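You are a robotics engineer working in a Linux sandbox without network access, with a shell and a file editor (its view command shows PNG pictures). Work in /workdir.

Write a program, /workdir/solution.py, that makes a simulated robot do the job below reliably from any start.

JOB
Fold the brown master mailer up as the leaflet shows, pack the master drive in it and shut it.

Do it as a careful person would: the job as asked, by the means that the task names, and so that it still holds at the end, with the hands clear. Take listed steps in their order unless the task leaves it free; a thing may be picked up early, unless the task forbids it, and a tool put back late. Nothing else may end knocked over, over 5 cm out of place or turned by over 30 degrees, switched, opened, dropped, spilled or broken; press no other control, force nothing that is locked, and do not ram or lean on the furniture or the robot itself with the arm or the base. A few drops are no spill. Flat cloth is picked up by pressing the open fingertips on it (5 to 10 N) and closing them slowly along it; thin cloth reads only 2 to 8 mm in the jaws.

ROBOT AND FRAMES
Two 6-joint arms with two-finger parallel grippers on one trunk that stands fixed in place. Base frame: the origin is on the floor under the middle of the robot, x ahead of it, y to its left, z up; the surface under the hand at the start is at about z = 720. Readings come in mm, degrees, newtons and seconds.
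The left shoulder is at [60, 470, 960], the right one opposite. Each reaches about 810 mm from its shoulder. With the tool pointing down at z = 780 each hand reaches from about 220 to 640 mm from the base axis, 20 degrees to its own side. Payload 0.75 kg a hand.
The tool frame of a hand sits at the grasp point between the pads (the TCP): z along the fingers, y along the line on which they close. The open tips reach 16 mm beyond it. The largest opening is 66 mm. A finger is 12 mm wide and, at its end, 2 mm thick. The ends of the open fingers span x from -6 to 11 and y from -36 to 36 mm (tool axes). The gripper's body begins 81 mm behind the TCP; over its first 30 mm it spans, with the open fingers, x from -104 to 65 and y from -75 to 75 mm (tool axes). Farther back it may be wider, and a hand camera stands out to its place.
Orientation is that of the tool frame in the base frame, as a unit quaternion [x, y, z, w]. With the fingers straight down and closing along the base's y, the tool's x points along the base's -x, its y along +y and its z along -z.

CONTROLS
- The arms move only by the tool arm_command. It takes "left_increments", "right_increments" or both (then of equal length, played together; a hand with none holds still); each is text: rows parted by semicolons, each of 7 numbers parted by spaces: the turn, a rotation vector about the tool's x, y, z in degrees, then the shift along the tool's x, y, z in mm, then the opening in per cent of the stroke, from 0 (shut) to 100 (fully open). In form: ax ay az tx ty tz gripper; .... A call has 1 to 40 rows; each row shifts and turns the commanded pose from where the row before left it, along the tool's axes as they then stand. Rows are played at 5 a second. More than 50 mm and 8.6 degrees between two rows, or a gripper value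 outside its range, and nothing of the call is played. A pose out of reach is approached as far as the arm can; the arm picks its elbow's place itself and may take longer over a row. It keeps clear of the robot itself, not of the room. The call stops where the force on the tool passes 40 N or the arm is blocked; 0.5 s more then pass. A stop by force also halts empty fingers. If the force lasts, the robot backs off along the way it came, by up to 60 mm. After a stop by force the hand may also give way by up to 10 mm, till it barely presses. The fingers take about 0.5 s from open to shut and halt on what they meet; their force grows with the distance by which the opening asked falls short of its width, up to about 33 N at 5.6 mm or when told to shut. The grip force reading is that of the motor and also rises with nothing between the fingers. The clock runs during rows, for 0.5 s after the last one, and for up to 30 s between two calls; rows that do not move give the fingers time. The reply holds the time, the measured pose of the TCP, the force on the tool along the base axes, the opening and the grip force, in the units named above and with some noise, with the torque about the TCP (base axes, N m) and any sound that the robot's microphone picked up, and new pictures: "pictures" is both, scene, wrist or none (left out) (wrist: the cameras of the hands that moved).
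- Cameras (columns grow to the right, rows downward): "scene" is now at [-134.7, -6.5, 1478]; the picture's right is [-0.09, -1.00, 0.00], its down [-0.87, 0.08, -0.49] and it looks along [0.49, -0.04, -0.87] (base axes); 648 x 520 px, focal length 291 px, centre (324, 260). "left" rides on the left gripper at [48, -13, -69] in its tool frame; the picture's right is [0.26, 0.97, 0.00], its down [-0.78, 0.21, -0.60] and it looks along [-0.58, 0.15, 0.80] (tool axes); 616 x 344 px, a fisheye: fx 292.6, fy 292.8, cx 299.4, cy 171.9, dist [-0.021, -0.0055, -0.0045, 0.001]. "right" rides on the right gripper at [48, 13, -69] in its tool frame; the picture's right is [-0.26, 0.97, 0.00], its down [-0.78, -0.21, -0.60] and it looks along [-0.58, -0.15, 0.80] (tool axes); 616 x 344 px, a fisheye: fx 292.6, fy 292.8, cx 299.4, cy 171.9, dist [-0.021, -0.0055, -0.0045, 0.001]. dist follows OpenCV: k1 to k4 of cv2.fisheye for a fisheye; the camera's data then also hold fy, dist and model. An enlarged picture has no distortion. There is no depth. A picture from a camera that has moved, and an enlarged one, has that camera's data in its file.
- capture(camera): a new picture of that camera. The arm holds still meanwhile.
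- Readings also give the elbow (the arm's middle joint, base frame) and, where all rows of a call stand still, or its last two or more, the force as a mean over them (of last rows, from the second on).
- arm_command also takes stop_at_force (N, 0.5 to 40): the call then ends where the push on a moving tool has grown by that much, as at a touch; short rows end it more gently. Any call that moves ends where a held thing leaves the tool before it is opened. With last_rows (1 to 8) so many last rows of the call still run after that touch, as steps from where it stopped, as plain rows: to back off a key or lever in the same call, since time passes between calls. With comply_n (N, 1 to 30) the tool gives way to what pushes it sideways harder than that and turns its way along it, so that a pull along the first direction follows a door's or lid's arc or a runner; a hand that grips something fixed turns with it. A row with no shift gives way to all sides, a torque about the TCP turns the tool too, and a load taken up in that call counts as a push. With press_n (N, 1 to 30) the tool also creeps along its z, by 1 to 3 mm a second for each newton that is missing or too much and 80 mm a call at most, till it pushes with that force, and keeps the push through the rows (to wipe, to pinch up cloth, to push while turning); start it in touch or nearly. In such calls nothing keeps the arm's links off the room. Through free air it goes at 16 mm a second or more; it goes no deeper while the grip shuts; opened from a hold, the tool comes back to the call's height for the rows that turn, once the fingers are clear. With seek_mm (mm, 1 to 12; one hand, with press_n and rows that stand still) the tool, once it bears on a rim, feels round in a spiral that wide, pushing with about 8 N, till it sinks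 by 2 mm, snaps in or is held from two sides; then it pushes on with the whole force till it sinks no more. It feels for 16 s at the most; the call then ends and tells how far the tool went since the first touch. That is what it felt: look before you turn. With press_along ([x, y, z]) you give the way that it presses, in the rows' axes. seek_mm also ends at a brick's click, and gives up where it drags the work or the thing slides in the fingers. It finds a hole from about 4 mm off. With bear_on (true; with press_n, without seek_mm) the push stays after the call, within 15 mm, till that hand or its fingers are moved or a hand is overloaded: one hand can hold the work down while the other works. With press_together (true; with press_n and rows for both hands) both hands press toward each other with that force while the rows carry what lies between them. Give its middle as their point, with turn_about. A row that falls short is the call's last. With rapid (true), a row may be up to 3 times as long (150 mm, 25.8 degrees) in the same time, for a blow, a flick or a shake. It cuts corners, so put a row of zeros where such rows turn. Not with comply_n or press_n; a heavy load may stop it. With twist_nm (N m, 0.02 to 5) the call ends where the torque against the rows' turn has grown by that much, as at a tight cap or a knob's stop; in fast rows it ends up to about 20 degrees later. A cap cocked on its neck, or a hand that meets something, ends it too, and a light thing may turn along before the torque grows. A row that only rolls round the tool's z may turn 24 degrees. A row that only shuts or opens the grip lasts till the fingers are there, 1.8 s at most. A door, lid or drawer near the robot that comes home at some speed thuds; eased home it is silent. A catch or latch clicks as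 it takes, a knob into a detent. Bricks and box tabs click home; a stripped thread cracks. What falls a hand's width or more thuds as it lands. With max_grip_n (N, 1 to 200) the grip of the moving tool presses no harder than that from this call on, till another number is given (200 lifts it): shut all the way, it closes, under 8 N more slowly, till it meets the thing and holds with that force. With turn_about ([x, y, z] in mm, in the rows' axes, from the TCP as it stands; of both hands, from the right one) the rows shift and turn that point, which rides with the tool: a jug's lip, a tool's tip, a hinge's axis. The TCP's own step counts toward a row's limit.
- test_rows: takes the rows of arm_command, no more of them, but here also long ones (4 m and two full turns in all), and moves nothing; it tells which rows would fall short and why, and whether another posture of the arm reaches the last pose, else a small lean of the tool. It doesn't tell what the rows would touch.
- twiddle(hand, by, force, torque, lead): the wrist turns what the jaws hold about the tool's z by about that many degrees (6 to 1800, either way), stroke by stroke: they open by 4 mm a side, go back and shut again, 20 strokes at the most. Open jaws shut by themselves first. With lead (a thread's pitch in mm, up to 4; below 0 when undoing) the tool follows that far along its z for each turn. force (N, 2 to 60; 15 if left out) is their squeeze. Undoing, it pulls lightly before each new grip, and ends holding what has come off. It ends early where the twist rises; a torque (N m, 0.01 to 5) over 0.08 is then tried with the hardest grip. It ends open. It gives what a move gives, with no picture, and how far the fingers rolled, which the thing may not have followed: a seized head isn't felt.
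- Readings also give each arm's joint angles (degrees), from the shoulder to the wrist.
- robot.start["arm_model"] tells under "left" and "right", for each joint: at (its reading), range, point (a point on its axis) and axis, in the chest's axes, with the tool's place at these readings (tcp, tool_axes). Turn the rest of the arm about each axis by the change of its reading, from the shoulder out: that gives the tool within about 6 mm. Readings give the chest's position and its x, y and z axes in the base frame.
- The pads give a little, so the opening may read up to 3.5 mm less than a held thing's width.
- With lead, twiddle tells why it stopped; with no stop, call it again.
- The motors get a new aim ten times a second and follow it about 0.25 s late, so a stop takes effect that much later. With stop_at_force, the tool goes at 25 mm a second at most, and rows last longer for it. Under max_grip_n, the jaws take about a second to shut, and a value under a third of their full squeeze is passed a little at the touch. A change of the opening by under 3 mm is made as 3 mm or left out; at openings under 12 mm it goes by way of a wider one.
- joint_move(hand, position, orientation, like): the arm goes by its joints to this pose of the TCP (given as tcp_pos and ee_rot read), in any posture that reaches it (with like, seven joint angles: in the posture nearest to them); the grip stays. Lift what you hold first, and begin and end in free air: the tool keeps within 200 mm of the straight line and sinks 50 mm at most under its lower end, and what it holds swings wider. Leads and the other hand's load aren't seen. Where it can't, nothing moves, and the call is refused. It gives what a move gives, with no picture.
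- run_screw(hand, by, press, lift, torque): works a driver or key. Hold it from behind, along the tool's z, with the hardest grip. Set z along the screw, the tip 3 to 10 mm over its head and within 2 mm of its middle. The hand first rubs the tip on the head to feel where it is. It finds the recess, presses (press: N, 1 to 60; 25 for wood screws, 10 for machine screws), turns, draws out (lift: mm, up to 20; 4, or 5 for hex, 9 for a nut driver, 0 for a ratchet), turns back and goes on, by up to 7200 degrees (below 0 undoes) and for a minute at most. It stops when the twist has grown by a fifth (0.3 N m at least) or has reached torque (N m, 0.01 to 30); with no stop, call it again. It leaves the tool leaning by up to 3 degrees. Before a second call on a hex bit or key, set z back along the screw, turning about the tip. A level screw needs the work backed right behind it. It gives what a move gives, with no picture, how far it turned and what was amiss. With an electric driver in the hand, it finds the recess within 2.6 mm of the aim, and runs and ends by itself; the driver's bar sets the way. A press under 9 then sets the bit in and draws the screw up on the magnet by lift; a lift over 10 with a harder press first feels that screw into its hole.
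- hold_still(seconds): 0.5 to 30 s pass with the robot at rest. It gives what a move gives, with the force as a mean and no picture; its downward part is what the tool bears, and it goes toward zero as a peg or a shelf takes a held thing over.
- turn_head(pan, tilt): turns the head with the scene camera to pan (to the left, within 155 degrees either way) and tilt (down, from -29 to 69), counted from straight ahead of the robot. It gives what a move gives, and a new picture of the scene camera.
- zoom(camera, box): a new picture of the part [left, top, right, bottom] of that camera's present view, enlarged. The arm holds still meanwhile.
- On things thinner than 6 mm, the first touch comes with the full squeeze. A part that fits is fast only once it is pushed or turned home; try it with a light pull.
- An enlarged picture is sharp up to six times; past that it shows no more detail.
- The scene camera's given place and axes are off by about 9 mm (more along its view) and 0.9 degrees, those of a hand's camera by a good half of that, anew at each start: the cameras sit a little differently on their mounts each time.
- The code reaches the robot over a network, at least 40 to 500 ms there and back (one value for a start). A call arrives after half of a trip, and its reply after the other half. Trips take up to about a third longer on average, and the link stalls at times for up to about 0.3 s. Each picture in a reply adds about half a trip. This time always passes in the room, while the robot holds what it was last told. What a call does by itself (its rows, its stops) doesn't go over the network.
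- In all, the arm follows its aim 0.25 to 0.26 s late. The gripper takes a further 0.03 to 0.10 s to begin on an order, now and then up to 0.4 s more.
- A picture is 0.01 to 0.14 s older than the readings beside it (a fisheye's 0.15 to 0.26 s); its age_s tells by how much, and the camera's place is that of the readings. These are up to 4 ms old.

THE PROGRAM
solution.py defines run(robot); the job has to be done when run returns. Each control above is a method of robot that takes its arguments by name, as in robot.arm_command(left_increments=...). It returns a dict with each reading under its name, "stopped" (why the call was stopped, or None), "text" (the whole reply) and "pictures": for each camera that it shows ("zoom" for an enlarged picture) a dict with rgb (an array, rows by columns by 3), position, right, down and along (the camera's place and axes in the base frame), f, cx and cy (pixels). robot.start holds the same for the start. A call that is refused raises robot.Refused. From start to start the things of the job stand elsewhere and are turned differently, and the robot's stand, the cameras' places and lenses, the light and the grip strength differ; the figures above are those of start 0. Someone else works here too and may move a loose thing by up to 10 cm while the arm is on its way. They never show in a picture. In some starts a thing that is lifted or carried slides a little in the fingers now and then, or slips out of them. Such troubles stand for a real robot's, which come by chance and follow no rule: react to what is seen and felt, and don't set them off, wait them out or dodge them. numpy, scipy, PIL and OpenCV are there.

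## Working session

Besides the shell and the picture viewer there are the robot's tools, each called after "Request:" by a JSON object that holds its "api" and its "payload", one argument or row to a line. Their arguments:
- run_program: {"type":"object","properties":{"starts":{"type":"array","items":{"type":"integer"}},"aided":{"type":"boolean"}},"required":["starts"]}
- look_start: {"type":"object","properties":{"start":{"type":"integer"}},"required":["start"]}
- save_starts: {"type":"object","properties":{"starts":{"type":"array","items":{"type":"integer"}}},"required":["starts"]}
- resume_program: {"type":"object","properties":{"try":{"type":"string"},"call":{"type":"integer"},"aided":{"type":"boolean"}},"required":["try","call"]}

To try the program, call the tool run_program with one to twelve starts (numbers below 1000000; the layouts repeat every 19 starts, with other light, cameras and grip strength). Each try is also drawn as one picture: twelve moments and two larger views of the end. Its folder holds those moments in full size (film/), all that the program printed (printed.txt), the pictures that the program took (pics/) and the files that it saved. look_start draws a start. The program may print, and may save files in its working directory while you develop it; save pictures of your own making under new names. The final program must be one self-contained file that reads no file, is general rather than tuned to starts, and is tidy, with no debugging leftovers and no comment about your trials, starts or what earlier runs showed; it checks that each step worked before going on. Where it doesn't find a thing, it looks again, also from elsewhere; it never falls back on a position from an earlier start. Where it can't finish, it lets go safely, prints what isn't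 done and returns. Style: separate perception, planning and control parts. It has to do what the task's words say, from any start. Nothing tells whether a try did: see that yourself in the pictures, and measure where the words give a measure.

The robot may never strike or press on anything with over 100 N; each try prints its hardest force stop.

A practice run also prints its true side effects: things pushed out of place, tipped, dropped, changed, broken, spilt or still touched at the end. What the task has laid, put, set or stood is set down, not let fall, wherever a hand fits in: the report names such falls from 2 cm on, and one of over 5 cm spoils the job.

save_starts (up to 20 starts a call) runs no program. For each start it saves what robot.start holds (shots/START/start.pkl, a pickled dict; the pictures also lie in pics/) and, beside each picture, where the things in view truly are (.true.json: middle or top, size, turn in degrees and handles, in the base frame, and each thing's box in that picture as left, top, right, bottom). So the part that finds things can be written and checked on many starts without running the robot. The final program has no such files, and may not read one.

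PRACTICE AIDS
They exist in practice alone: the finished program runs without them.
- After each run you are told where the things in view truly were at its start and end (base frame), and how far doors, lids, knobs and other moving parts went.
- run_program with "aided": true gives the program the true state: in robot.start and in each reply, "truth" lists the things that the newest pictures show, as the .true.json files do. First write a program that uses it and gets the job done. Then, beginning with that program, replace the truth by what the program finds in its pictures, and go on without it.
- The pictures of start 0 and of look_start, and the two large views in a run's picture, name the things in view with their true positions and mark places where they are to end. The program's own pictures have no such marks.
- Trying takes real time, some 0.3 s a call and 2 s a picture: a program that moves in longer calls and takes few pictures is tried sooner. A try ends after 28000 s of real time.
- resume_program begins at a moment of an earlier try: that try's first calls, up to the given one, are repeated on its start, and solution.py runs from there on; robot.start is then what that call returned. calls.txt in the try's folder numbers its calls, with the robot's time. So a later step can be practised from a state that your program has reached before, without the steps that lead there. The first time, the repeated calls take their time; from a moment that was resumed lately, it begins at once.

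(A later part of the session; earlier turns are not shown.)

```bash
cd /workdir; cat src/e_plan.py
```

```text
# ======================================================================
# Planning: fingertip paths in the mailer's frame
# ======================================================================


class Way:
    """A waypoint: a frame at the fingertip, the opening, which finger is meant and the force it is to exert."""

    def __init__(self, pose, gap=0.0, offset=0.0, force=(0, 0, 0)):
        self.pose, self.gap, self.offset, self.force = pose, gap, offset, np.asarray(force, float)

    @property
    def tip(self):
        return self.pose[:3, 3]

    @property
    def contact(self):
        return TIP + (0, self.offset, 0)

    @property
    def tcp(self):
        return self.pose @ shift(*-self.contact)

    def seen_from(self, pose):
        return Way(pose @ self.pose, self.gap, self.offset, pose[:3, :3] @ self.force)

    def but(self, by=(0, 0, 0), back=0.0, gap=None, force=(0, 0, 0)):
        """The same waypoint, shifted, drawn back along the fingers or with another opening or force."""
        pose = shift(*by) @ self.pose @ shift(0, 0, -back)
        return Way(pose, self.gap if gap is None else gap, self.offset, force)

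    def pressing(self, force):
        return self.but(force=-force * UP)

    def towards(self, other, part):
        rot = self.pose[:3, :3] @ spin(part * rotvec(self.pose[:3, :3].T @ other.pose[:3, :3]))
        mix = [a + (b - a) * part for a, b in ((self.tip, other.tip), (self.gap, other.gap),
                                               (self.offset, other.offset), (self.force, other.force))]
        return Way(frame(rot, mix[0]), *mix[1:])


def way(side, tip, out=0.0, back=0.0, roll=0.0, gap=0.0, finger=(0, 0), force=(0, 0, 0)):
    """A waypoint for the hand of one side.

    The hand leans `out` to its own side and `back` towards the lid. At roll 0 the fingers close along u; roll 90
    turns the bulky side of the hand towards the other hand. `finger`, a direction, puts the fingertip
    on that side at `tip`, not the middle between the two.
    """
    along = -unit((side * np.tan(np.radians(out)), np.tan(np.radians(back)), 1))
    x = np.array([side * sind(roll), -cosd(roll), 0])
    x = unit(x - along * (x @ along))
    pose = frame(np.column_stack([x, cross(along, x), along]), tip)
    return Way(pose, gap, np.sign(pose[:2, 1] @ finger) * (gap / 2 + 1), force)


def blend(keys, at):
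    """The row of a table at a value of its first column."""
    keys = np.array(keys, float)
    return [np.interp(at, keys[:, 0], column) for column in keys.T[1:]]


def on_card(side, u, v, out, back=0.0, roll=0.0):
    """A fingertip on flat card. It has to keep well off the creases, in which it would lodge."""
    return way(side, (u, v, CARD + 0.5), out, back, roll)


def out_of_sight(side):
    return way(side, (side * 290, -70, 240), 15, 0, 0, STROKE).seen_from(BENCH)


def parked(side):
    return way(side, (side * 190, -30, 130), 30)


def showing_fingers(side):
    """Postures that show the camera the fingertips, with each joint at a range of angles."""
    postures = [(130, -60, 100, 30, 10, -90), (110, 60, 55, 10, 10, -90), (130, -30, 100, 10, -20, -45),
                (130, -60, 90, 30, 10, 0), (130, -60, 100, 40, -10, 0), (110, 60, 100, 50, -10, 90),
                (110, 90, 80, 40, -10, 90), (120, 90, 70, 30, -10, 90)]
    return [way(side, (side * u, v, z), *lean, STROKE).seen_from(BENCH) for u, v, z, *lean in postures]


def is_free(model, spot):
    """Whether an arm reaches a waypoint of the base frame, clear of the platform and of what stands far back."""
    x, _, z = apply(spot.tcp, np.vstack(hand_solids(spot.gap))).T
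    q, fits = model.posture(spot.tcp)
    easy = q[1] < model.limits[1, 1] - 4 and q[2] > 45
    return fits and easy and x.max() < 610 and not ((x < 184) & (z < 845)).any()


# ---- Laying the things out


TRAY_PLACE, LID_PLACE = on_table(376, 48, -90), on_table(360, 44, -90)
LOW = 17  # the height at which the drive is carried
OVER_THE_WALL = [(158, -6, LOW - CARD), (158, -6, WALL + 32), (0, -6, WALL + 32), (0, 0, WALL)]


def flat_place(pose):
    """Where the flat blank is worked on."""
    return on_table(310, np.clip(pose[1, 3], 40, 108), -90)


def folding_place(pose, crowding):
    """Farther from the robot, where there is room to work on the front wall, and on the right side flap."""
    hand = at_flap(RIGHT, SIDE_EDGE + 16, 9).tcp
    return min((on_table(384, y, -90) for y in steps(pose[1, 3], 138, 6)),
               key=lambda place: crowding(apply(place @ hand, OPEN_HAND)))


def plan_drag(models, start, goal, flat):
    """For each hand, the path of a fingertip that presses on the blank and slides it to its goal."""
    poses = [part_way(start, goal, part) for part in steps(0, 1, 0.1)]
    spots = [(120, 0), (172, 0), (184, 0)] + ([(110, 80), (97, 172), (55, 0)] if flat else [])
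    options = {}
    for side, model in models.items():
        paths = ([on_card(side, 0, 0, out).seen_from(on_table(*apply(pose, (side * u, v, 0))[:2], -90))
                  for pose in poses] for u, v in spots for out in (22, 36))
        options[side] = [path for path in paths if all(is_free(model, spot) for spot in path[::5])]

    def room(pair):
        return min(min(left.tip[1] - right.tip[1] for left, right in zip(*pair)), 200)

    pair = max(itertools.product(options[LEFT], options[RIGHT]), key=room, default=None)
    require(pair is not None and room(pair) > 130, "the hands cannot both reach the mailer")
    return dict(zip((LEFT, RIGHT), pair))


def dragging(path, force):
    """A fingertip's path, pressing down and pushing against the table's friction."""
    ahead = at_most((path[-1].tip - path[0].tip) / 20, 1)
    return [spot.but(force=force * (0.45 * ahead - UP)) for spot in path[1:]]


def is_aside(drive, start, goal, margin=0):
    """Whether the drive is clear of the blank, going from start to goal, of the folding hands and of the lid."""
    corners = apply(drive, block((-48, 0, 48), (-27, 27), [0]))
    u, v, _ = apply(inverse(goal), corners).T
    if not ((u > 156 + margin) & (v > 138 + margin)).all() or LID_PLACE[1, 3] - drive[1, 3] < 152 + margin:
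        return False
    for part in steps(0, 1, 0.2):
        spots = apply(inverse(part_way(start, goal, part)), corners)[:, :2]
        if any(cv2.pointPolygonTest(np.float32(panel[3]), tuple(spot), True) > -9 - margin
               for panel in PANELS.values() for spot in spots):
            return False
    return True


def place_aside(start, goal, crowding):
    def crowded(pose):
        return crowding(apply(pose, block(steps(-48, 48, 12), steps(-36, 36, 12), [0])))

    places = [goal @ shift(u, 182, 0) for u in range(220, 330, 5)]
    places = [pose for pose in places if is_aside(pose, start, goal, 12) and crowded(pose) < 8]
    require(places, "there is no free place for the drive")
    return min(places, key=crowded)


def plan_carry(model, drive, goal, route, crowding, mailer):
    """The grip on the drive, the waypoints of its route and the grip at its goal (either way round).

    An upright hand is best, but it leans to keep within reach, and clear of the mailer and of other things.
    """
    raised = mailer[mailer[:, 2] > TABLE_Z + 20]
    low, high = raised.min(axis=0, initial=1e4) - 12, raised.max(axis=0, initial=-1e4) + 12
    options = []
    for out, back in itertools.product((0, 12, 24, 34), (0, 10, -10)):
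        grip = way(RIGHT, (0, 0, 6 + 21 * abs(sind(back))), out, back, 90, STROKE)
        ends = [[spot for spot in (grip.seen_from(pose), grip.seen_from(pose @ turn(UP, 180)))
                 if is_free(model, spot) and is_free(model, spot.but(by=80 * UP))] for pose in (drive, goal)]
        for pick, place in itertools.product(*ends):
            first, last = (model.posture(spot.tcp)[0][5] for spot in (pick, place))
            if abs(last - first) > 150 or max(abs(first), abs(last)) > 160:
                continue
            path = [pick.but(by=LOW * UP), *[place.but(by=goal[:3, :3] @ by) for by in route], place.but(by=LOW * UP)]
            passed = [pick] + [path[0].towards(path[1], part) for part in steps(0.2, 1, 0.2)]
            touches = sum(crowding(apply(spot.tcp, OPEN_HAND)) for spot in passed)
            touches += ((apply(pick.tcp, OPEN_HAND) > low) & (apply(pick.tcp, OPEN_HAND) < high)).all(axis=1).sum()
            options.append((10 * np.sqrt(touches) + out + 1.5 * abs(back) + abs(last - first) / 20, pick, path, place))
    require(options, "the drive is out of reach")
    return min(options, key=lambda option: option[0])[1:]


# ---- The back wall, raised by the left wing of the lid

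WING = ("wing", LEFT)


def beside_wing(away, z, force=(0, 0, 0)):
    return way(LEFT, (-WING_EDGE - away, 176, z), 20, gap=STROKE, finger=(-1, 0), force=force)


def prying(floor, top, inset):
    """A fingertip on the table presses against the flat wing's edge and takes it up by friction."""
    span = WING_EDGE - WING_HINGE
    path = [beside_wing(-inset, floor, force) for force in ((2, 0, -4), (8.4, 0, -3), (14, 0, -1))]
    for angle in steps(2, top, 4):
        radius = span - inset - np.interp(angle, (28, 60), (0, 8))
        inwards, upwards = np.array([cosd(angle), 0, -sind(angle)]), np.array([sind(angle), 0, cosd(angle)])
        force = np.interp(angle, (10, 36, 60), (14, 6, 3)) * inwards + np.interp(angle, (0, 40), (0, 3)) * upwards
        path.append(beside_wing(radius * cosd(angle) - span, floor + radius * sind(angle), force))
    return path


def under_wing(u, z, out=54):
    return way(LEFT, (u, 142, z), out, 10, 180, STROKE, (-1, 0))


def round_to_wing():
    """The hand turns round, so that its bulky side will stay on top, and comes down beside the wing."""
    return [way(LEFT, (-140, 176, 60), 20, gap=STROKE), way(LEFT, (-150, 170, 60), 25, 0, -90, STROKE),
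            under_wing(-140, 40, 40), under_wing(-130, 12)]


def wing_pinch(back, lid=None, bend=None, push=0.0):
    """The hand that pinches the wing, at these angles of the back wall, the lid and the wing."""
    lid = min(10, back / 3) if lid is None else lid
    bend = np.interp(back, (0, 50, 90, 140), (38, 30, 0, -38)) if bend is None else bend
    pose = frame(np.array([[0, 0, 1], [-1, 0, 0], [0, -1, 0]]), (-88, 142, MID)) @ turn((0, 1, 0), 18) @ turn(UP, 180)
    return Way(pose, force=push * UP).seen_from(panel_pose(WING, {"back": back, "lid": lid, WING: bend}))


def tipped_forward(angle, pull=0.0):
    """The pinched blank, tipped over the crease of its front wall."""
    pinch = wing_pinch(86 - angle / 6, -8, 0).but(force=pull * UP)
    return pinch.seen_from(turn((1, 0, 0), angle, np.array([0, -HALF_WIDTH, MID])))


# ---- The front wall, the ears and the side walls


def before_front(z):
    return way(LEFT, (64, -120, z), 5, -14, -80, STROKE, (0, -1))


def front_push(angle, force=0.0):
    pose = panel_pose("front", {"front": angle})
    radius, out, back, gap = blend([(8, 49, 5, -14, 66), (40, 44, 5, -14, 66), (58, 41, 5, -14, 66),
                                    (85, 38, 8, -17, 66), (110, 38, 10, -20, 59), (150, 38, 10, -22, 46)], angle)
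    return way(LEFT, apply(pose, (64, -HALF_WIDTH - radius, -1)), out, back, -80, gap, (0, -1),
               (pose[:3, 2] + (0.4 * pose[1, 2], 0, 0)) * force)


def wall_grip(side, wall):
    """The way in to a grip that steadies the box: on its front wall, or on the side wall next to the hand."""
    if wall == "front":
        grip = way(side, (side * 40, -HALF_WIDTH, 34), 25, 0, -90, 40)
        return [grip.but(by=(side * 50, -10, 78)), grip.but(by=45 * UP), grip]
    grip = way(side, (side * 85, -5, 37), 0, -37, 0, 40)
    return [grip.but(by=(side * 60, 0, 40), back=60), grip.but(back=60), grip]


def ear_push(side, end, angle, z=30, radius=37):
    """The shut fingers behind an ear that is folded in by an angle."""
    radial = np.array([side * cosd(angle), -end * sind(angle)])
    normal = np.array([-side * sind(angle), -end * cosd(angle)])
    clearance = MID + np.hypot(2 * sind(angle), 6 * cosd(angle))
    u, v = (side * EAR_HINGE, end * HALF_WIDTH) + radius * radial - clearance * normal
    back = np.interp(angle, (90, 165), (0, 16)) if end == FRONT else -np.interp(angle, (0, 55, 165), (0, 14, 16))
    return way(side, (u, v, z), 50, back)


def behind_lid(side, back, lid, u=96):
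    return way(side, panel_point("lid", {"back": back, "lid": lid}, side * u, 165, -14), 55)


def tilted(grip, side, angle):
    """A grip on the box, after the box has been tilted to lift the flap of one side."""
    return grip.but(by=angle / 3 * UP).seen_from(turn((0, -side, 0), angle, np.array([-side * HALF_LENGTH, 0, 0])))


def at_flap(side, u, z):
    return way(side, (side * u, -8, z), 40)


def side_sweep(side):
    """One finger takes the side flap up and over, into the box; the other comes to stand outside the wall."""
    keys = [(0, 12, 10, 40, 0, 0, 1), (1, 27, 14, 30, 0, 0, 2), (2, 52, 20, 14, -8, 0, 3), (3, 80, 25, 5, -24, 0, 4),
            (4, 96, 32, 4, -26, 62, 5), (5, 96, 48, 5, -26, 62, 7), (6, 90, 65, 8, -26, 46, 7)]
    path = []
    for stage in steps(0, 6, 0.25):
        outer, roll, out, back, gap, force = blend(keys, stage)
        pose = panel_pose(("inner", side), {("outer", side): outer, ("top", side): roll, ("inner", side): roll})
        if outer + 2 * roll < 95:
            tip = apply(pose, (side * SIDE_EDGE, -8, 0)) - 18 * UP
        else:
            tip = apply(pose, (side * (INNER_HINGE + 31), -8, -1))
        path.append(way(side, tip, out, back, 0, gap, (-side, 0), pose[:3, 2] * min(force, 7 if side == RIGHT else 4)))
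    return path


def side_pinch(side, gap, z, out):
    return way(side, (side * (HALF_LENGTH + MID + 1), -8, z), out, -26, 0, gap, (side, 0))


# ---- The lid


def at_wing(side, angles, u, gap, fold=0.0):
    """Fingers astride the upright lid, at u beyond the crease of a wing, turned about that crease by `fold`."""
    upright = panel_pose("lid", angles) @ inverse(panel_pose("lid", {"back": 90}))
    spot = way(side, (side * (WING_HINGE + u), HALF_WIDTH, 123), 28, 0, 90, gap)
    return spot.seen_from(upright @ turn((0, 0, -side), fold, np.array([side * WING_HINGE, HALF_WIDTH, 0])))


def tuck_pinch(lid, tuck, out, gap=0.0):
    pose = panel_pose("tuck", {"back": 90, "lid": lid, "tuck": tuck}) @ inverse(panel_pose("tuck", {"back": 90}))
    return way(RIGHT, (12, HALF_WIDTH, WALL + MID + TUCK_HINGE - LID_HINGE + 20), out, 0, 90, gap).seen_from(pose)


def tuck_lean(model, pose, lid, tuck):
    """The least lean of the hand at which the arm gets to the tuck flap with its elbow still bent."""
    for out in steps(24, 42, 2):
        q, fits = model.posture(tuck_pinch(lid, tuck, out).but(back=40).seen_from(pose).tcp)
        if fits and q[2] > 30:
            return out
    raise Trouble("the tuck flap is out of reach")


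def lid_span(lid, tuck, on_tuck=33, on_lid=45, out=22, most_back=90, force=(0, 0, 0)):
    """The front finger on the tuck flap, the rear one on the lid, at these distances from their crease."""
    angles = {"back": 90, "lid": lid, "tuck": tuck}
    front = panel_point("tuck", angles, 0, TUCK_HINGE + on_tuck)
    span = panel_point("lid", angles, 0, TUCK_HINGE - on_lid) - front
    back = min(most_back, -np.degrees(np.arctan2(span[2], span[1])))
    gap = min(np.interp(lid, (-35, 0, 20), (0, 30, STROKE)), np.linalg.norm(span) - 1)
    return way(RIGHT, front, out, back, 90, gap, (0, -1)).but(back=6 * sind(out), force=force)


def lowering_lid(lid, tuck):
    """The lid is brought forward by its tuck flap, which folds further on the way."""
    keys = [(-43, tuck, 22, 0, 47, -2), (-15, max(76, tuck), 24, 5, 44, 8), (10, max(84, tuck), 30, 22, 38, 24),
            (30, 88, 34, 35, 32, 24), (50, 90, 34, 45, 24, 24)]
    return [lid_span(angle, *blend(keys, angle), force=-UP) for angle in steps(lid, 50, 6)]


def behind_box(v, z, u=0.0):
    return way(LEFT, (u, HALF_WIDTH + v, z), 43, 24, 90)


def on_lid(lid, back, press=0.0):
    tip = panel_point("lid", {"back": 90, "lid": lid}, 0, TUCK_HINGE - 45, -2)
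    return way(RIGHT, tip, 22, back, 90, STROKE, (0, 1)).pressing(press)
```

```bash
cd /workdir; cat src/f_rig.py
```

```text
# ======================================================================
# Control: the arms
# ======================================================================


class Arm:
    """Turns waypoints into rows, making up for the joints' offsets, sag, friction and softness."""

    def __init__(self, side, reading):
        self.name = HAND[side]
        self.nominal = Kinematics(reading["arm_model"][self.name], reading["chest position"][2] * UP)
        self.model = self.nominal
        self.rub = np.zeros(6)
        self.take_over(reading, STROKE)

    def joints(self, reading):
        pose = frame(Rotation.from_quat(reading[self.name + "_ee_rot"]).as_matrix(), reading[self.name + "_tcp_pos"])
        return self.nominal.solve(pose, np.array(reading[self.name + "_joint angles"])[JOINTS])[0]

    def take_over(self, reading, gap):
        """Go on from where the arm has come to rest; its commanded pose is not known."""
        self.q, self.command = self.joints(reading), None
        self.way = Way(self.model.chain(self.q)[0] @ shift(*TIP), gap)

    def correct(self, offsets):
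        self.model = self.nominal.corrected(offsets)
        self.way.pose = self.model.chain(self.q)[0] @ shift(*self.way.contact)

    def solids(self, reading):
        """Convex parts that cover the hand and the forearm."""
        pose, _, points = self.model.chain(self.joints(reading))
        forearm = np.vstack([points[j] + block(*[(-40, 40)] * 3) for j in (2, 4)])
        return [apply(pose, part) for part in hand_solids(reading[self.name + "_opening"])] + [forearm]

    def spread(self, ways, speed):
        """Fill in waypoints, one for each row."""
        filled, last = [], self.way
        for goal in ways:
            length = max(np.linalg.norm(goal.tip - last.tip), np.linalg.norm(goal.tcp[:3, 3] - last.tcp[:3, 3]) / 2)
            angle = np.linalg.norm(rotvec(last.pose[:3, :3].T @ goal.pose[:3, :3]))
            count = int(np.ceil(max(5 * length / speed, angle / 6.5, np.linalg.norm(goal.force - last.force) / 3,
                                    abs(goal.gap - last.gap) / 22, 0.5)))
            filled += [last.towards(goal, (i + 1) / count) for i in range(count)]
            last = goal
        return filled

    def swing(self, goal):
        """Waypoints of a move by the joints, for big turns of the wrist."""
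        q, fits = self.model.posture(goal.tcp)
        require(fits, f"the {self.name} hand cannot reach {goal.tip.round()}")
        ways = []
        for part in steps(0, 1, 6 / max(6, np.abs(q - self.q).max()))[1:]:
            between = self.way.but().towards(goal, part)
            between.pose = self.model.chain(self.q + (q - self.q) * part)[0] @ shift(*between.contact)
            ways.append(between)
        return ways

    def postures(self, ways):
        q = self.q
        for goal in ways:
            q, fits = self.model.follow(goal.tcp, q)
            require(fits, f"the {self.name} hand cannot reach {goal.tip.round()}")
            yield goal, q

    def rows(self, postures):
        rows = []
        for goal, q in postures:
            self.rub = np.clip(self.rub + (q - self.q) / 0.08, -1, 1)
            sag, band = self.model.droop(q)
            aim = self.nominal.chain(q - sag + band * self.rub + self.model.give(q, goal.force, goal.contact))[0]
            step = inverse(self.command) @ aim
            twist, move = at_most(rotvec(step[:3, :3]), 8.5), at_most(step[:3, 3], 49.5)
            rows.append([*twist, *move, np.clip(100 * goal.gap / STROKE, 0, 100)])
            self.q, self.way, self.command = q, goal, self.command @ frame(spin(twist), move)
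        return [" ".join(f"{value:.4f}" for value in row) for row in rows]


class Rig:
    """Both arms. Waypoints are given in a work frame, mostly the mailer's."""

    def __init__(self, robot):
        self.robot, self.reading = robot, robot.start
        self.arms = {side: Arm(side, robot.start) for side in HAND}
        self.work = np.eye(4)
        self.clicks = 0

    def anchor(self, side):
        """Make the commanded pose known, by a joint move to where the hand is."""
        arm = self.arms[side]
        pose = arm.nominal.chain(self.joints(side))[0]
        self.reading = self.robot.joint_move(
            hand=arm.name, position=pose[:3, 3].tolist(), like=self.reading[arm.name + "_joint angles"],
            orientation=Rotation.from_matrix(pose[:3, :3]).as_quat().tolist())
        arm.command = pose

    def joints(self, side):
        return self.arms[side].joints(self.reading)

    def solids(self):
        return [part for arm in self.arms.values() for part in arm.solids(self.reading)]

    def way(self, side):
        return self.arms[side].way.seen_from(inverse(self.work))

    def tip(self, side):
        arm = self.arms[side]
        return apply(inverse(self.work) @ arm.model.chain(self.joints(side))[0], arm.way.contact)

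    def opening(self, side):
        return self.reading[HAND[side] + "_opening"]

    def wait(self, seconds):
        self.reading = self.robot.hold_still(seconds=seconds)

    def local(self, ways):
        return [w.seen_from(inverse(self.work)) for w in ways]

    def spread(self, side, ways, speed):
        return self.local(self.arms[side].spread([w.seen_from(self.work) for w in ways], speed))

    def go(self, side, *ways, speed=120):
        self.together({side: ways}, speed)

    def swing(self, goals):
        """Move by the joints, through free air."""
        self.together({side: self.local(self.arms[side].swing(goal.seen_from(self.work)))
                       for side, goal in goals.items()}, 200)

    def together(self, paths, speed=120):
        """Move along waypoints. Nothing moves unless all of them are within reach."""
        paths = {side: self.arms[side].spread([w.seen_from(self.work) for w in ways], speed)
                 for side, ways in paths.items()}
        count = max(map(len, paths.values()))
        paths = {side: list(self.arms[side].postures(ways + ways[-1:] * (count - len(ways))))
                 for side, ways in paths.items()}
        done = short_rows = 0
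        while done < count:
            played, short = self.play({side: ways[done:done + 40] for side, ways in paths.items()})
            done, short_rows = done + played, short_rows + short
            require(short_rows < 5, "an arm cannot follow its path")

    def play(self, paths):
        """One call. Gives the number of rows played, and whether the last of them fell short."""
        for side in paths:
            if self.arms[side].command is None:
                self.anchor(side)
        rows = {HAND[side] + "_increments": "; ".join(self.arms[side].rows(ways)) for side, ways in paths.items()}
        self.reading = self.robot.arm_command(pictures="none", **rows)
        self.clicks += self.reading["text"].count("click")
        short, stop = re.search(r"out of reach.*?row (\d+)", self.reading["text"]), self.reading["stopped"]
        for side in HAND if stop else paths if short else ():
            arm = self.arms[side]
            arm.take_over(self.reading, self.opening(side) if arm.way.gap else 0.0)
        require(not stop, f"a move was stopped ({stop})")
        return (int(short.group(1)), True) if short else (max(map(len, paths.values())), False)
```

```bash
cd /workdir; cat src/g_job.py
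```

```text
# ======================================================================
# Control: the job
# ======================================================================


class Job:
    """Each step starts from what the camera shows and ends with a check, so that it can be tried again."""

    TRIES = 3

    def __init__(self, robot):
        self.rig = Rig(robot)
        self.eyes = Eyes(robot, self.rig.solids)
        self.mishaps = Trouble, robot.Refused
        self.calibration = None
        self.place = None  # where the mailer is being worked on
        self.grip = None  # the hand that steadies the box, and the wall that it holds
        self.locked = set()  # the sides whose tabs have clicked

    def steps(self):
        return [
            ("finding the mailer and the hands", self.get_bearings),
            ("laying the blank out", self.lay_out),
            ("raising the back wall", self.back_wall),
            ("raising the front wall", self.front_wall),
            ("folding the left ears in", lambda: self.ears(LEFT)),
            ("folding the right ears in", lambda: self.ears(RIGHT)),
            ("rolling the right side wall in", lambda: self.side_wall(RIGHT)),
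            ("rolling the left side wall in", lambda: self.side_wall(LEFT)),
            ("folding the left wing", lambda: self.wing(LEFT)),
            ("folding the right wing", lambda: self.wing(RIGHT)),
            ("folding the tuck flap", self.tuck),
            ("packing the drive", self.pack),
            ("shutting the lid", self.shut),
        ]

    def attempt(self, name, step):
        for tried in range(self.TRIES):
            try:
                if tried and self.place is not None:
                    self.look()
                self.bring_back()
                step()
                return True
            except self.mishaps as trouble:
                print(f"{name}: {trouble}")
                self.free_hands()
        return False

    # ---- Shared moves

    def look(self):
        self.eyes.look()
        self.rig.work = self.eyes.pose

    def look_again(self):
        """Just before a touch: the mailer has to be where it was."""
        before = self.eyes.pose
        self.look()
        require(near(before, self.eyes.pose, 15, 8), "the mailer has moved")

    def angle(self, name):
        return self.eyes.angles[name]

    @property
    def lid(self):
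        """The lid's angle from upright."""
        return self.angle("back") + self.angle("lid") - 90

    @property
    def models(self):
        return {side: arm.model for side, arm in self.rig.arms.items()}

    def withdraw(self, *sides):
        self.rig.swing({side: out_of_sight(side).seen_from(inverse(self.rig.work)) for side in sides or HAND})

    def free_hands(self):
        """From anywhere: stop pressing, let go, draw back along the fingers and move away."""
        rig = self.rig
        self.grip, rig.work = None, BENCH

        def draw_back(side):
            here, opening = rig.way(side).but(), rig.opening(side)
            loose = here.but(gap=min(STROKE, max(here.gap, opening + 24))) if opening > 1 else here
            rig.go(side, here, loose, loose, speed=60)
            rig.go(side, loose.but(back=50), speed=60)

        def rise(side):
            here = rig.way(side)
            rig.go(side, here.but(by=(side * max(0, 150 - side * here.tip[0]), 0, max(0, 150 - here.tip[2]))))

        for side, move in itertools.product(HAND, (draw_back, rise, self.withdraw)):
            try:
                move(side)
            except self.mishaps as trouble:
                print(f"clearing the {HAND[side]} hand: {trouble}")

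    def hold(self, spot, side, force):
        self.rig.go(side, spot.but(by=18 * UP))
        self.rig.go(side, spot, spot.pressing(force), speed=30)

    def unhold(self, side):
        here = self.rig.way(side)
        self.rig.go(side, here.but(), here.but(by=5 * UP), here.but(by=20 * UP))

    def steady(self, side, wall="front"):
        """Have the box held by a wall."""
        rig = self.rig
        if self.grip == (side, wall):
            return
        self.let_go()
        far, close, grip = wall_grip(side, wall)
        rig.swing({side: far, -side: parked(-side)})
        self.look_again()
        rig.go(side, close, grip, grip.but(gap=0), grip.but(gap=0), grip.but(gap=0).pressing(5), speed=80)
        self.grip = side, wall
        require(rig.opening(side) > 1, "the fingers missed the wall")
        self.look()

    def let_go(self):
        if self.grip:
            side = self.grip[0]
            here = self.rig.way(side).but()
            far, close, grip = wall_grip(*self.grip)
            self.grip = None
            self.rig.go(side, here, here.but(gap=36), here.but(gap=36),
                        *[here.but(by=spot.tip - grip.tip, gap=36) for spot in (close, far)])

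    def slide(self, goal, *sides):
        """Slide the mailer to another place on the table, with the hands as they are on it."""
        held = {side: [self.rig.way(side).but()] for side in sides}
        self.rig.work = goal
        self.rig.together(held, speed=45)
        self.eyes.pose = self.place = goal
        if self.grip:
            self.rig.go(self.grip[0], self.rig.way(self.grip[0]).pressing(5))

    def bring_back(self):
        """If the mailer has been pushed well off its place, slide it back by its flat side flaps or by a wall."""
        if self.place is None or near(self.place, self.eyes.pose, 25, 8):
            return
        self.let_go()
        self.withdraw()
        if self.angle(("outer", RIGHT)) < 20:
            self.drag(self.place)
        else:
            side = LEFT if self.eyes.pose[1, 3] > self.place[1, 3] - 30 else RIGHT
            self.steady(side, "side" if side in self.locked else "front")
            self.slide(self.place, side)
            self.let_go()
        self.withdraw()
        self.look()
        require(near(self.place, self.eyes.pose, 25, 8), "the mailer is not back in its place")

    # ---- Finding and laying out

    def get_bearings(self):
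        rig, eyes = self.rig, self.eyes
        rig.work = np.eye(4)
        self.withdraw()
        eyes.survey()
        self.calibration = Calibration({side: arm.nominal for side, arm in rig.arms.items()}, eyes.camera.pose)
        for spots in zip(*map(showing_fingers, HAND)):
            rig.swing(dict(zip(HAND, spots)))
            view = eyes.picture((spots[0].tip + spots[1].tip) / 2 + 15 * UP, 175)
            self.calibration.sights += [(side, rig.joints(side), view) for side in HAND]
        self.withdraw()
        self.calibration.fit(26)
        self.calibrate()
        eyes.note_surroundings()

    def calibrate(self):
        fit = self.calibration
        require(fit.fit(7) >= 5, "the fingertips are not clearly seen")
        for side, arm in self.rig.arms.items():
            arm.correct(fit.offsets(fit.x, side))
        self.eyes.move_camera(fit.camera_move(fit.x))
        self.look()

    def lay_out(self):
        """Put the drive aside if it is in the way, and slide the blank to where both hands can fold it."""
        rig, eyes = self.rig, self.eyes
        self.look()
        goal = flat_place(eyes.pose)
        if not is_aside(eyes.find_drive(), eyes.pose, goal):
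            self.carry_drive(place_aside(eyes.pose, goal, eyes.crowding))
            require(is_aside(eyes.find_drive(), eyes.pose, goal), "the drive is still in the way")
            self.look()
        self.drag(goal)
        self.feel_card({LEFT: on_card(LEFT, -98, 168, 36), RIGHT: on_card(RIGHT, 60, 150, 38, -10, 90)})
        rig.together({side: [rig.way(side).but(), rig.way(side).but(by=60 * UP)] for side in HAND})
        self.calibrate()
        self.place = goal

    def feel_card(self, spots):
        """Press on the flat card, which also tells how high the fingertips truly are."""
        rig = self.rig
        rig.swing({side: spot.but(by=70 * UP) for side, spot in spots.items()})
        self.look_again()
        rig.together({side: [spot.but(by=15 * UP)] for side, spot in spots.items()})
        rig.together({side: [spot, spot.pressing(8), spot.pressing(8)] for side, spot in spots.items()}, speed=30)
        self.calibration.touches += [(side, rig.joints(side), TABLE_Z + CARD - 1) for side in spots]

    def drag(self, goal):
        rig, eyes = self.rig, self.eyes
        for _ in range(3):
            paths = plan_drag(self.models, eyes.pose, goal, self.angle("back") < 20)
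            self.feel_card({side: path[0].seen_from(inverse(rig.work)) for side, path in paths.items()})
            rig.work = np.eye(4)
            paths = {side: [spot.but(by=(rig.tip(side)[2] - spot.tip[2]) * UP) for spot in path]
                     for side, path in paths.items()}
            rig.together({side: dragging(path, 9) for side, path in paths.items()}, speed=60)
            rig.together({side: [path[-1].pressing(force) for force in (6, 4, 2, 1, 0)] + [path[-1].but(by=5 * UP)]
                          for side, path in paths.items()}, speed=20)
            rig.together({side: [path[-1].but(by=70 * UP)] for side, path in paths.items()})
            eyes.pose = goal
            self.look()
            if near(goal, eyes.pose, 8, 3):
                break
        require(near(goal, eyes.pose, 16, 6), "the blank does not follow the fingers")

    def carry_drive(self, goal, route=()):
        """Carry the drive to a goal, low over the table; `route` holds the shifts from the goal to pass on the way."""
        rig, eyes = self.rig, self.eyes
        drive = eyes.find_drive()
        pick, path, place = plan_carry(self.models[RIGHT], drive, goal, route, eyes.crowding,
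                                       np.vstack(mailer_solids(eyes.pose, eyes.angles)))
        rig.work = np.eye(4)
        rig.swing({RIGHT: pick.but(by=110 * UP)})
        rig.go(RIGHT, pick.but(by=45 * UP))
        seen = eyes.drive_near(drive)
        require(seen is not None and near(drive, seen, 4, 5), "the drive has moved")
        rig.go(RIGHT, pick, pick.but(gap=0), pick.but(gap=0), speed=60)
        require(self.holds_drive(), "the fingers missed the drive")
        try:
            self.set_down(path, place)
        except self.mishaps:
            if self.holds_drive():
                self.set_down([rig.way(RIGHT).but(by=20 * UP), pick.but(by=(WALL + 32) * UP), path[0]], pick)
            raise
        self.withdraw(RIGHT)

    def holds_drive(self):
        return 46 < self.rig.opening(RIGHT) < 57 and self.rig.way(RIGHT).gap == 0

    def set_down(self, path, place):
        rig = self.rig
        rig.go(RIGHT, *[spot.but(gap=0) for spot in path], speed=100)
        require(self.holds_drive(), "the drive has slipped out of the fingers")
        rig.go(RIGHT, place.but(gap=0), place.but(gap=0).pressing(4), speed=20)
        rig.go(RIGHT, *[place.but(by=z * UP, gap=gap) for z, gap in ((0, 62), (0, 62), (25, 62), (62, 50), (105, 50))],
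               speed=80)

    # ---- Folding the tray

    def back_wall(self):
        rig, eyes = self.rig, self.eyes
        holder = on_card(RIGHT, 62, -23, 41, -8, 87)
        if self.angle("back") < 20:
            self.pry_wing()
            rig.go(LEFT, beside_wing(10, 25), *round_to_wing())
            self.unhold(RIGHT)
            self.hold(holder, RIGHT, 16)
            self.look()
            rig.go(LEFT, under_wing(-122, 3), under_wing(-96, 3), speed=40)
            pinch = wing_pinch(4, 3)
            rig.go(LEFT, *[rig.way(LEFT).towards(pinch, part) for part in steps(0.125, 1, 0.125)], pinch, pinch)
        else:
            pinch = wing_pinch(self.angle("back"), self.angle("lid"))
            rig.swing({LEFT: pinch.but(back=60, gap=STROKE), RIGHT: holder.but(by=(30, -20, 90))})
            self.look_again()
            self.hold(holder, RIGHT, 16)
            rig.go(LEFT, pinch.but(gap=STROKE), pinch, pinch, speed=60)
        require(rig.opening(LEFT) > 1, "the fingers missed the wing")
        eyes.expect({"back": 47, "lid": 5, WING: 30})
        rig.go(LEFT, *[wing_pinch(angle, push=2) for angle in steps(self.angle("back") + 8, 85, 7)],
               *[wing_pinch(angle, 0) for angle in steps(80, 50, 10)], speed=70)
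        self.unhold(RIGHT)
        self.look()
        self.slide(folding_place(self.place, eyes.crowding), LEFT, RIGHT)
        self.look()
        self.crease_back()
        self.crease_front()

    def pry_wing(self):
        rig = self.rig
        holder = on_card(RIGHT, 58, 170, 42, -15, 90)
        rig.swing({LEFT: beside_wing(8, 100), RIGHT: holder.but(by=100 * UP)})
        self.look_again()
        self.hold(holder, RIGHT, 19)
        self.look()
        holder = rig.way(RIGHT)
        for _ in range(3):
            if self.angle(WING) >= 18:
                break
            rig.go(LEFT, beside_wing(7, 40), beside_wing(7, 15))
            rig.go(LEFT, beside_wing(7, 0), beside_wing(7, -1).pressing(5), speed=25)
            floor = rig.tip(LEFT)[2]
            first = prying(floor, 32, 0.5)
            self.eyes.expect({WING: 32})
            for path in (first + [first[-1].but(), beside_wing(3, 16), beside_wing(5, floor + 2)],
                         prying(floor, 54, 2)):
                path = rig.spread(LEFT, path, 18)
                rig.together({LEFT: path, RIGHT: [holder.but(force=holder.force - spot.force * (0.6, 0.6, 0))
                                                  for spot in path]})
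            rig.go(LEFT, rig.way(LEFT).but(), beside_wing(14, 30))
            self.look()
        require(self.angle(WING) >= 18, "the wing does not lift")

    def crease_back(self):
        """Fold the back wall well past upright, so that it springs back to upright, and straighten the lid on it."""
        rig = self.rig
        self.hold(on_card(RIGHT, 106, -86, 42, -15), RIGHT, 24)
        self.eyes.expect({"back": 82, "lid": -3, WING: 2, (EAR[BACK], LEFT): -12, (EAR[BACK], RIGHT): -12})
        rig.go(LEFT, *[wing_pinch(angle, 8, push=3.5) for angle in steps(60, 155, 7)], speed=70)
        rig.wait(8)
        rig.go(LEFT, *[wing_pinch(angle, 0) for angle in steps(155, 92, 10)],
               *[wing_pinch(92, -angle, 0, angle / 9) for angle in steps(0, 42, 7)], wing_pinch(92, -8, 0), speed=70)
        self.unhold(RIGHT)
        require(rig.opening(LEFT) > 1, "the wing slipped out of the fingers")
        self.look()

    def crease_front(self):
        """Tip the blank over the pinned front wall, which then stands off the table for a finger to get under."""
        rig = self.rig
        self.hold(on_card(RIGHT, 63, -73, 44, -18), RIGHT, 20)
        self.eyes.expect({"front": 20})
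        rig.go(LEFT, *[tipped_forward(angle, 3) for angle in steps(0, 60, 6)], speed=60)
        rig.wait(2)
        rig.go(LEFT, *[tipped_forward(angle) for angle in steps(60, 22, 8)], speed=80)
        rig.go(LEFT, tipped_forward(22).but(gap=40), tipped_forward(22).but(gap=40, back=50))
        here = rig.way(RIGHT)
        rig.go(RIGHT, here.but(), here.but(by=14 * UP), speed=12)
        rig.go(RIGHT, here.but(by=(10, 0, 50)), way(RIGHT, (135, -60, 70), 45, -10))
        self.look()
        require(self.angle("back") > 65, "the back wall does not stay up")
        require(self.angle("front") > 10, "the front wall does not lift")

    def front_wall(self):
        rig = self.rig
        holder = on_card(RIGHT, 110, 9, 40)
        rig.swing({LEFT: way(LEFT, (-100, -50, 130), 10, -10, -80, STROKE), RIGHT: holder.but(by=(25, -30, 66))})
        self.look_again()
        self.hold(holder, RIGHT, 20)
        self.look()
        self.eyes.expect({"front": 87, (EAR[FRONT], LEFT): -9, (EAR[FRONT], RIGHT): -9})
        rig.go(LEFT, before_front(110).but(by=(0, 10, 0)), before_front(75), before_front(5), speed=160)
        rig.go(LEFT, *[front_push(angle, np.interp(angle, (8, 30, 120, 150), (0, 4, 6, 10)))
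                       for angle in steps(8, 148, 8)], speed=40)
        rig.wait(8)
        rig.go(LEFT, *[front_push(angle, max(0, (angle - 90) / 9)) for angle in steps(145, 75, 10)],
               front_push(75).but(by=(0, -5, 60)), speed=60)
        self.unhold(RIGHT)
        rig.go(LEFT, rig.way(LEFT).but(by=(-170, 0, 30)), speed=200)
        self.look()
        self.eyes.measure_by_edge("front")
        require(self.angle("front") > 65, "the front wall does not stay up")

    def ears(self, side):
        rig, eyes = self.rig, self.eyes
        self.steady(-side)
        for end in (FRONT, BACK):
            name = EAR[end], side
            if end == FRONT:
                eyes.measure_by_edge(name)
            if self.angle(name) > 60:
                continue
            eyes.expect({name: 85, "back": min(self.angle("back"), 74 if end == BACK else 90)})
            rig.go(side, ear_push(side, end, -42, 75, 45), ear_push(side, end, -42, radius=42), speed=150)
            last = ear_push(side, end, 168).but(force=(0, 3 * end, 0))
            rig.go(side, *[ear_push(side, end, angle) for angle in steps(-25, 160, 10)], last, last, last, speed=70)
            rig.go(side, *[ear_push(side, end, angle) for angle in steps(160, 70, 15)],
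                   ear_push(side, end, 70, 70, 45), way(side, (side * 160, 0, 85), 50))
            self.look()
            if end == FRONT:
                eyes.measure_by_edge(name)
            require(self.angle(name) > 60, f"the {EAR[end]} does not stay in")

    def side_wall(self, side):
        if side not in self.locked:
            self.steady(-side)
            if self.angle("back") < 80:
                self.right_back_wall(side)
            clicks = self.rig.clicks
            self.eyes.expect({(name, side): 90 for name in ("outer", "top", "inner")})
            if self.angle(("outer", side)) < 75:
                self.roll_side(side)
            else:
                self.rig.go(side, side_pinch(side, 46, 90, 6), side_pinch(side, 46, 40, 6), speed=60)
            self.seat_tabs(side, clicks)
            self.look()
        require(side in self.locked, "the tabs have not clicked into their slots")
        require(self.angle(("outer", side)) > 70, "the side wall does not stay up")

    def right_back_wall(self, side):
        """Folding the ears has bent the back wall outward; it has to be upright before they are locked in."""
        rig, lid = self.rig, self.angle("lid")
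        self.eyes.expect({"back": 88})
        rig.go(side, behind_lid(side, 85, lid, 160), behind_lid(side, 60, lid, 150), behind_lid(side, 60, lid),
               speed=150)
        rig.go(side, behind_lid(side, 80, lid), behind_lid(side, 95, lid), speed=50)
        rig.go(side, behind_lid(side, 80, lid), behind_lid(side, 80, lid, 170), speed=150)
        self.look()

    def roll_side(self, side):
        """The steadying hand tilts the box, so that a finger gets under the side flap and can take it up and over."""
        rig = self.rig
        held = rig.way(-side)
        rig.go(side, at_flap(side, SIDE_EDGE + 12, 70), at_flap(side, SIDE_EDGE + 12, 9))
        rig.go(-side, tilted(held, side, 0), tilted(held, side, 10), speed=30)
        rig.go(side, at_flap(side, SIDE_EDGE - 18, 9), speed=60)
        rig.together({-side: rig.spread(-side, [tilted(held, side, 0), held], 12),
                      side: rig.spread(side, [at_flap(side, SIDE_EDGE - 20, 16)], 8)})
        rig.go(side, *side_sweep(side), speed=45)
        if side == RIGHT:
            self.slide(TRAY_PLACE, LEFT, RIGHT)

    def seat_tabs(self, side, clicks):
        """Pinch the double wall and rock the hand till the tabs click."""
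        rig = self.rig
        rig.go(side, *[side_pinch(side, gap, z, 6) for gap, z in ((40, 30), (28, 31), (16, 32), (0, 32), (0, 32))],
               speed=20)
        for up, down in ((12, -14), (10, -18)):
            rig.go(side, *[side_pinch(side, 0, 31, up)] * 2, *[side_pinch(side, 0, 30, down)] * 2, speed=25)
            if rig.clicks > clicks:
                self.locked.add(side)
                break
        loose = rig.way(side).but(gap=30)
        rig.go(side, loose, loose, loose.but(back=60), loose.but(by=(side * 80, 0, 20), back=60), parked(side))

    # ---- The lid and the drive

    def wing(self, side):
        """Fold a wing by hand, then squeeze it flat against the lid so that it stays at a right angle."""
        rig, eyes, name = self.rig, self.eyes, ("wing", side)
        self.steady(-side, "front" if side == LEFT else "side")
        if side == RIGHT:
            self.slide(LID_PLACE, LEFT)
            self.look()

        def at(u, gap, fold=0.0, back=0.0):
            return at_wing(side, eyes.angles, u, gap, fold).but(back=back)

        rig.swing({side: at(50, STROKE, back=60)})
        start = self.angle(name)
        if start < 46:
            eyes.expect({name: 57})
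            rig.go(side, at(22, STROKE, start, 40), at(22, STROKE, start), at(22, 0, start), at(22, 0, start), speed=90)
            require(rig.opening(side) > 1, "the fingers missed the wing")
            rig.go(side, *[at(22, 0, angle) for angle in steps(start, 108, 8)], *[at(22, 0, 108)] * 8, speed=90)
            rig.go(side, *[at(22, 0, angle) for angle in steps(108, 60, 10)], at(22, 30, 60), at(22, 30, 60, 50),
                   at(55, 56, back=60))
            self.look()
        eyes.expect({name: 100})
        rig.go(side, at(45, 56))
        rig.go(side, at(10, 56), at(-14, 56), at(-22, 46), at(-24, 24), at(-24, 0), at(-24, 0), speed=40)
        rig.wait(2)
        rig.go(side, at(-24, 24), at(-20, 40), at(10, 46), at(55, 56, back=30), speed=60)
        self.look()
        require(self.angle(name) > 80, "the wing does not stay folded")

    def tuck(self):
        rig = self.rig
        self.steady(LEFT, "side")
        lid, tuck = self.lid, self.angle("tuck")
        out = tuck_lean(self.models[RIGHT], self.eyes.pose, lid, tuck)

        def folding(start, end, step):
            return [tuck_pinch(*blend([(0, *start), (1, *end)], part), out) for part in steps(0, 1, step)]

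        astride, loose = tuck_pinch(lid, tuck, out, STROKE), tuck_pinch(-45, 68, out, 40)
        rig.swing({RIGHT: astride.but(by=(60, 0, 0), back=50)})
        rig.go(RIGHT, astride.but(back=40), astride, astride.but(gap=0), astride.but(gap=0), speed=80)
        require(rig.opening(RIGHT) > 1, "the fingers missed the tuck flap")
        self.eyes.expect({"lid": -43, "tuck": 67})
        rig.go(RIGHT, *folding((lid, tuck), (-80, 120), 0.08), speed=70)
        rig.wait(4)
        rig.go(RIGHT, *folding((-80, 120), (-45, 68), 0.2), loose, loose.but(back=60), speed=70)
        rig.go(RIGHT, loose.but(by=(110, -30, 20), back=60))
        self.look()
        require(self.angle("tuck") > 48, "the tuck flap does not stay folded")

    def pack(self):
        eyes = self.eyes
        self.let_go()
        self.withdraw()
        self.look()
        if not eyes.drive_is_inside():
            self.carry_drive(eyes.pose @ shift(0, 1, CARD), OVER_THE_WALL)
            self.look()
            require(eyes.drive_is_inside(), "the drive is not in the box")

    def shut(self):
        """The right hand brings the lid down and tucks its flap in, while the left one backs the box."""
        rig, eyes = self.rig, self.eyes
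        lid, tuck = min(self.lid, 25), self.angle("tuck")
        path = lowering_lid(lid, tuck)
        ready = path[0].but(by=18 * np.array([0, cosd(lid + tuck), sind(lid + tuck)]))
        rig.swing({RIGHT: ready.but(by=(130, -40, 10))})
        self.look_again()
        eyes.expect({"lid": 45, "tuck": 93})
        rig.go(RIGHT, ready.but(by=(70, 0, 10)), ready)
        rig.go(RIGHT, *path, speed=50)
        rig.swing({LEFT: behind_box(15, 90, -170)})
        self.look()
        eyes.expect({"lid": 90, "tuck": 90, ("wing", LEFT): 92, ("wing", RIGHT): 92})
        rig.go(LEFT, behind_box(26, 70, -100), behind_box(26, 30), behind_box(24, 10))
        rig.go(LEFT, behind_box(12, 8), behind_box(12, 3), behind_box(12, 3).pressing(14), speed=25)
        rig.go(RIGHT, *[lid_span(*angles, force=(0, 4, -3)) for angles in [(52, 116)] * 5 + [(62, 116), (71, 114)]],
               speed=20)
        rig.go(RIGHT, on_lid(73, -4, 5), on_lid(80, 8, 7), on_lid(89, 10, 9), speed=20)
        rig.wait(4)
        rig.go(RIGHT, on_lid(90, 10).but(by=5 * UP), speed=20)
        here = rig.way(LEFT)
        rig.together({RIGHT: [on_lid(90, 10).but(by=70 * UP), on_lid(90, 0).but(by=(170, 0, 90))],
                      LEFT: [here.but(by=by) for by in ((0, 0, 0), (0, 15, 10), (0, 20, 80), (-170, 0, 110))]})
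        self.withdraw()
        rig.wait(3)
        self.look()
        require(self.lid > 75 and eyes.top_is_even(), "the lid does not stay shut")


def run(robot):
    job = Job(robot)
    todo = job.steps()
    for done, (name, step) in enumerate(todo):
        if not job.attempt(name, step):
            print("Not done: " + ", ".join(name for name, _ in todo[done:]))
            return
    print("The mailer is folded, packed and shut.")
```

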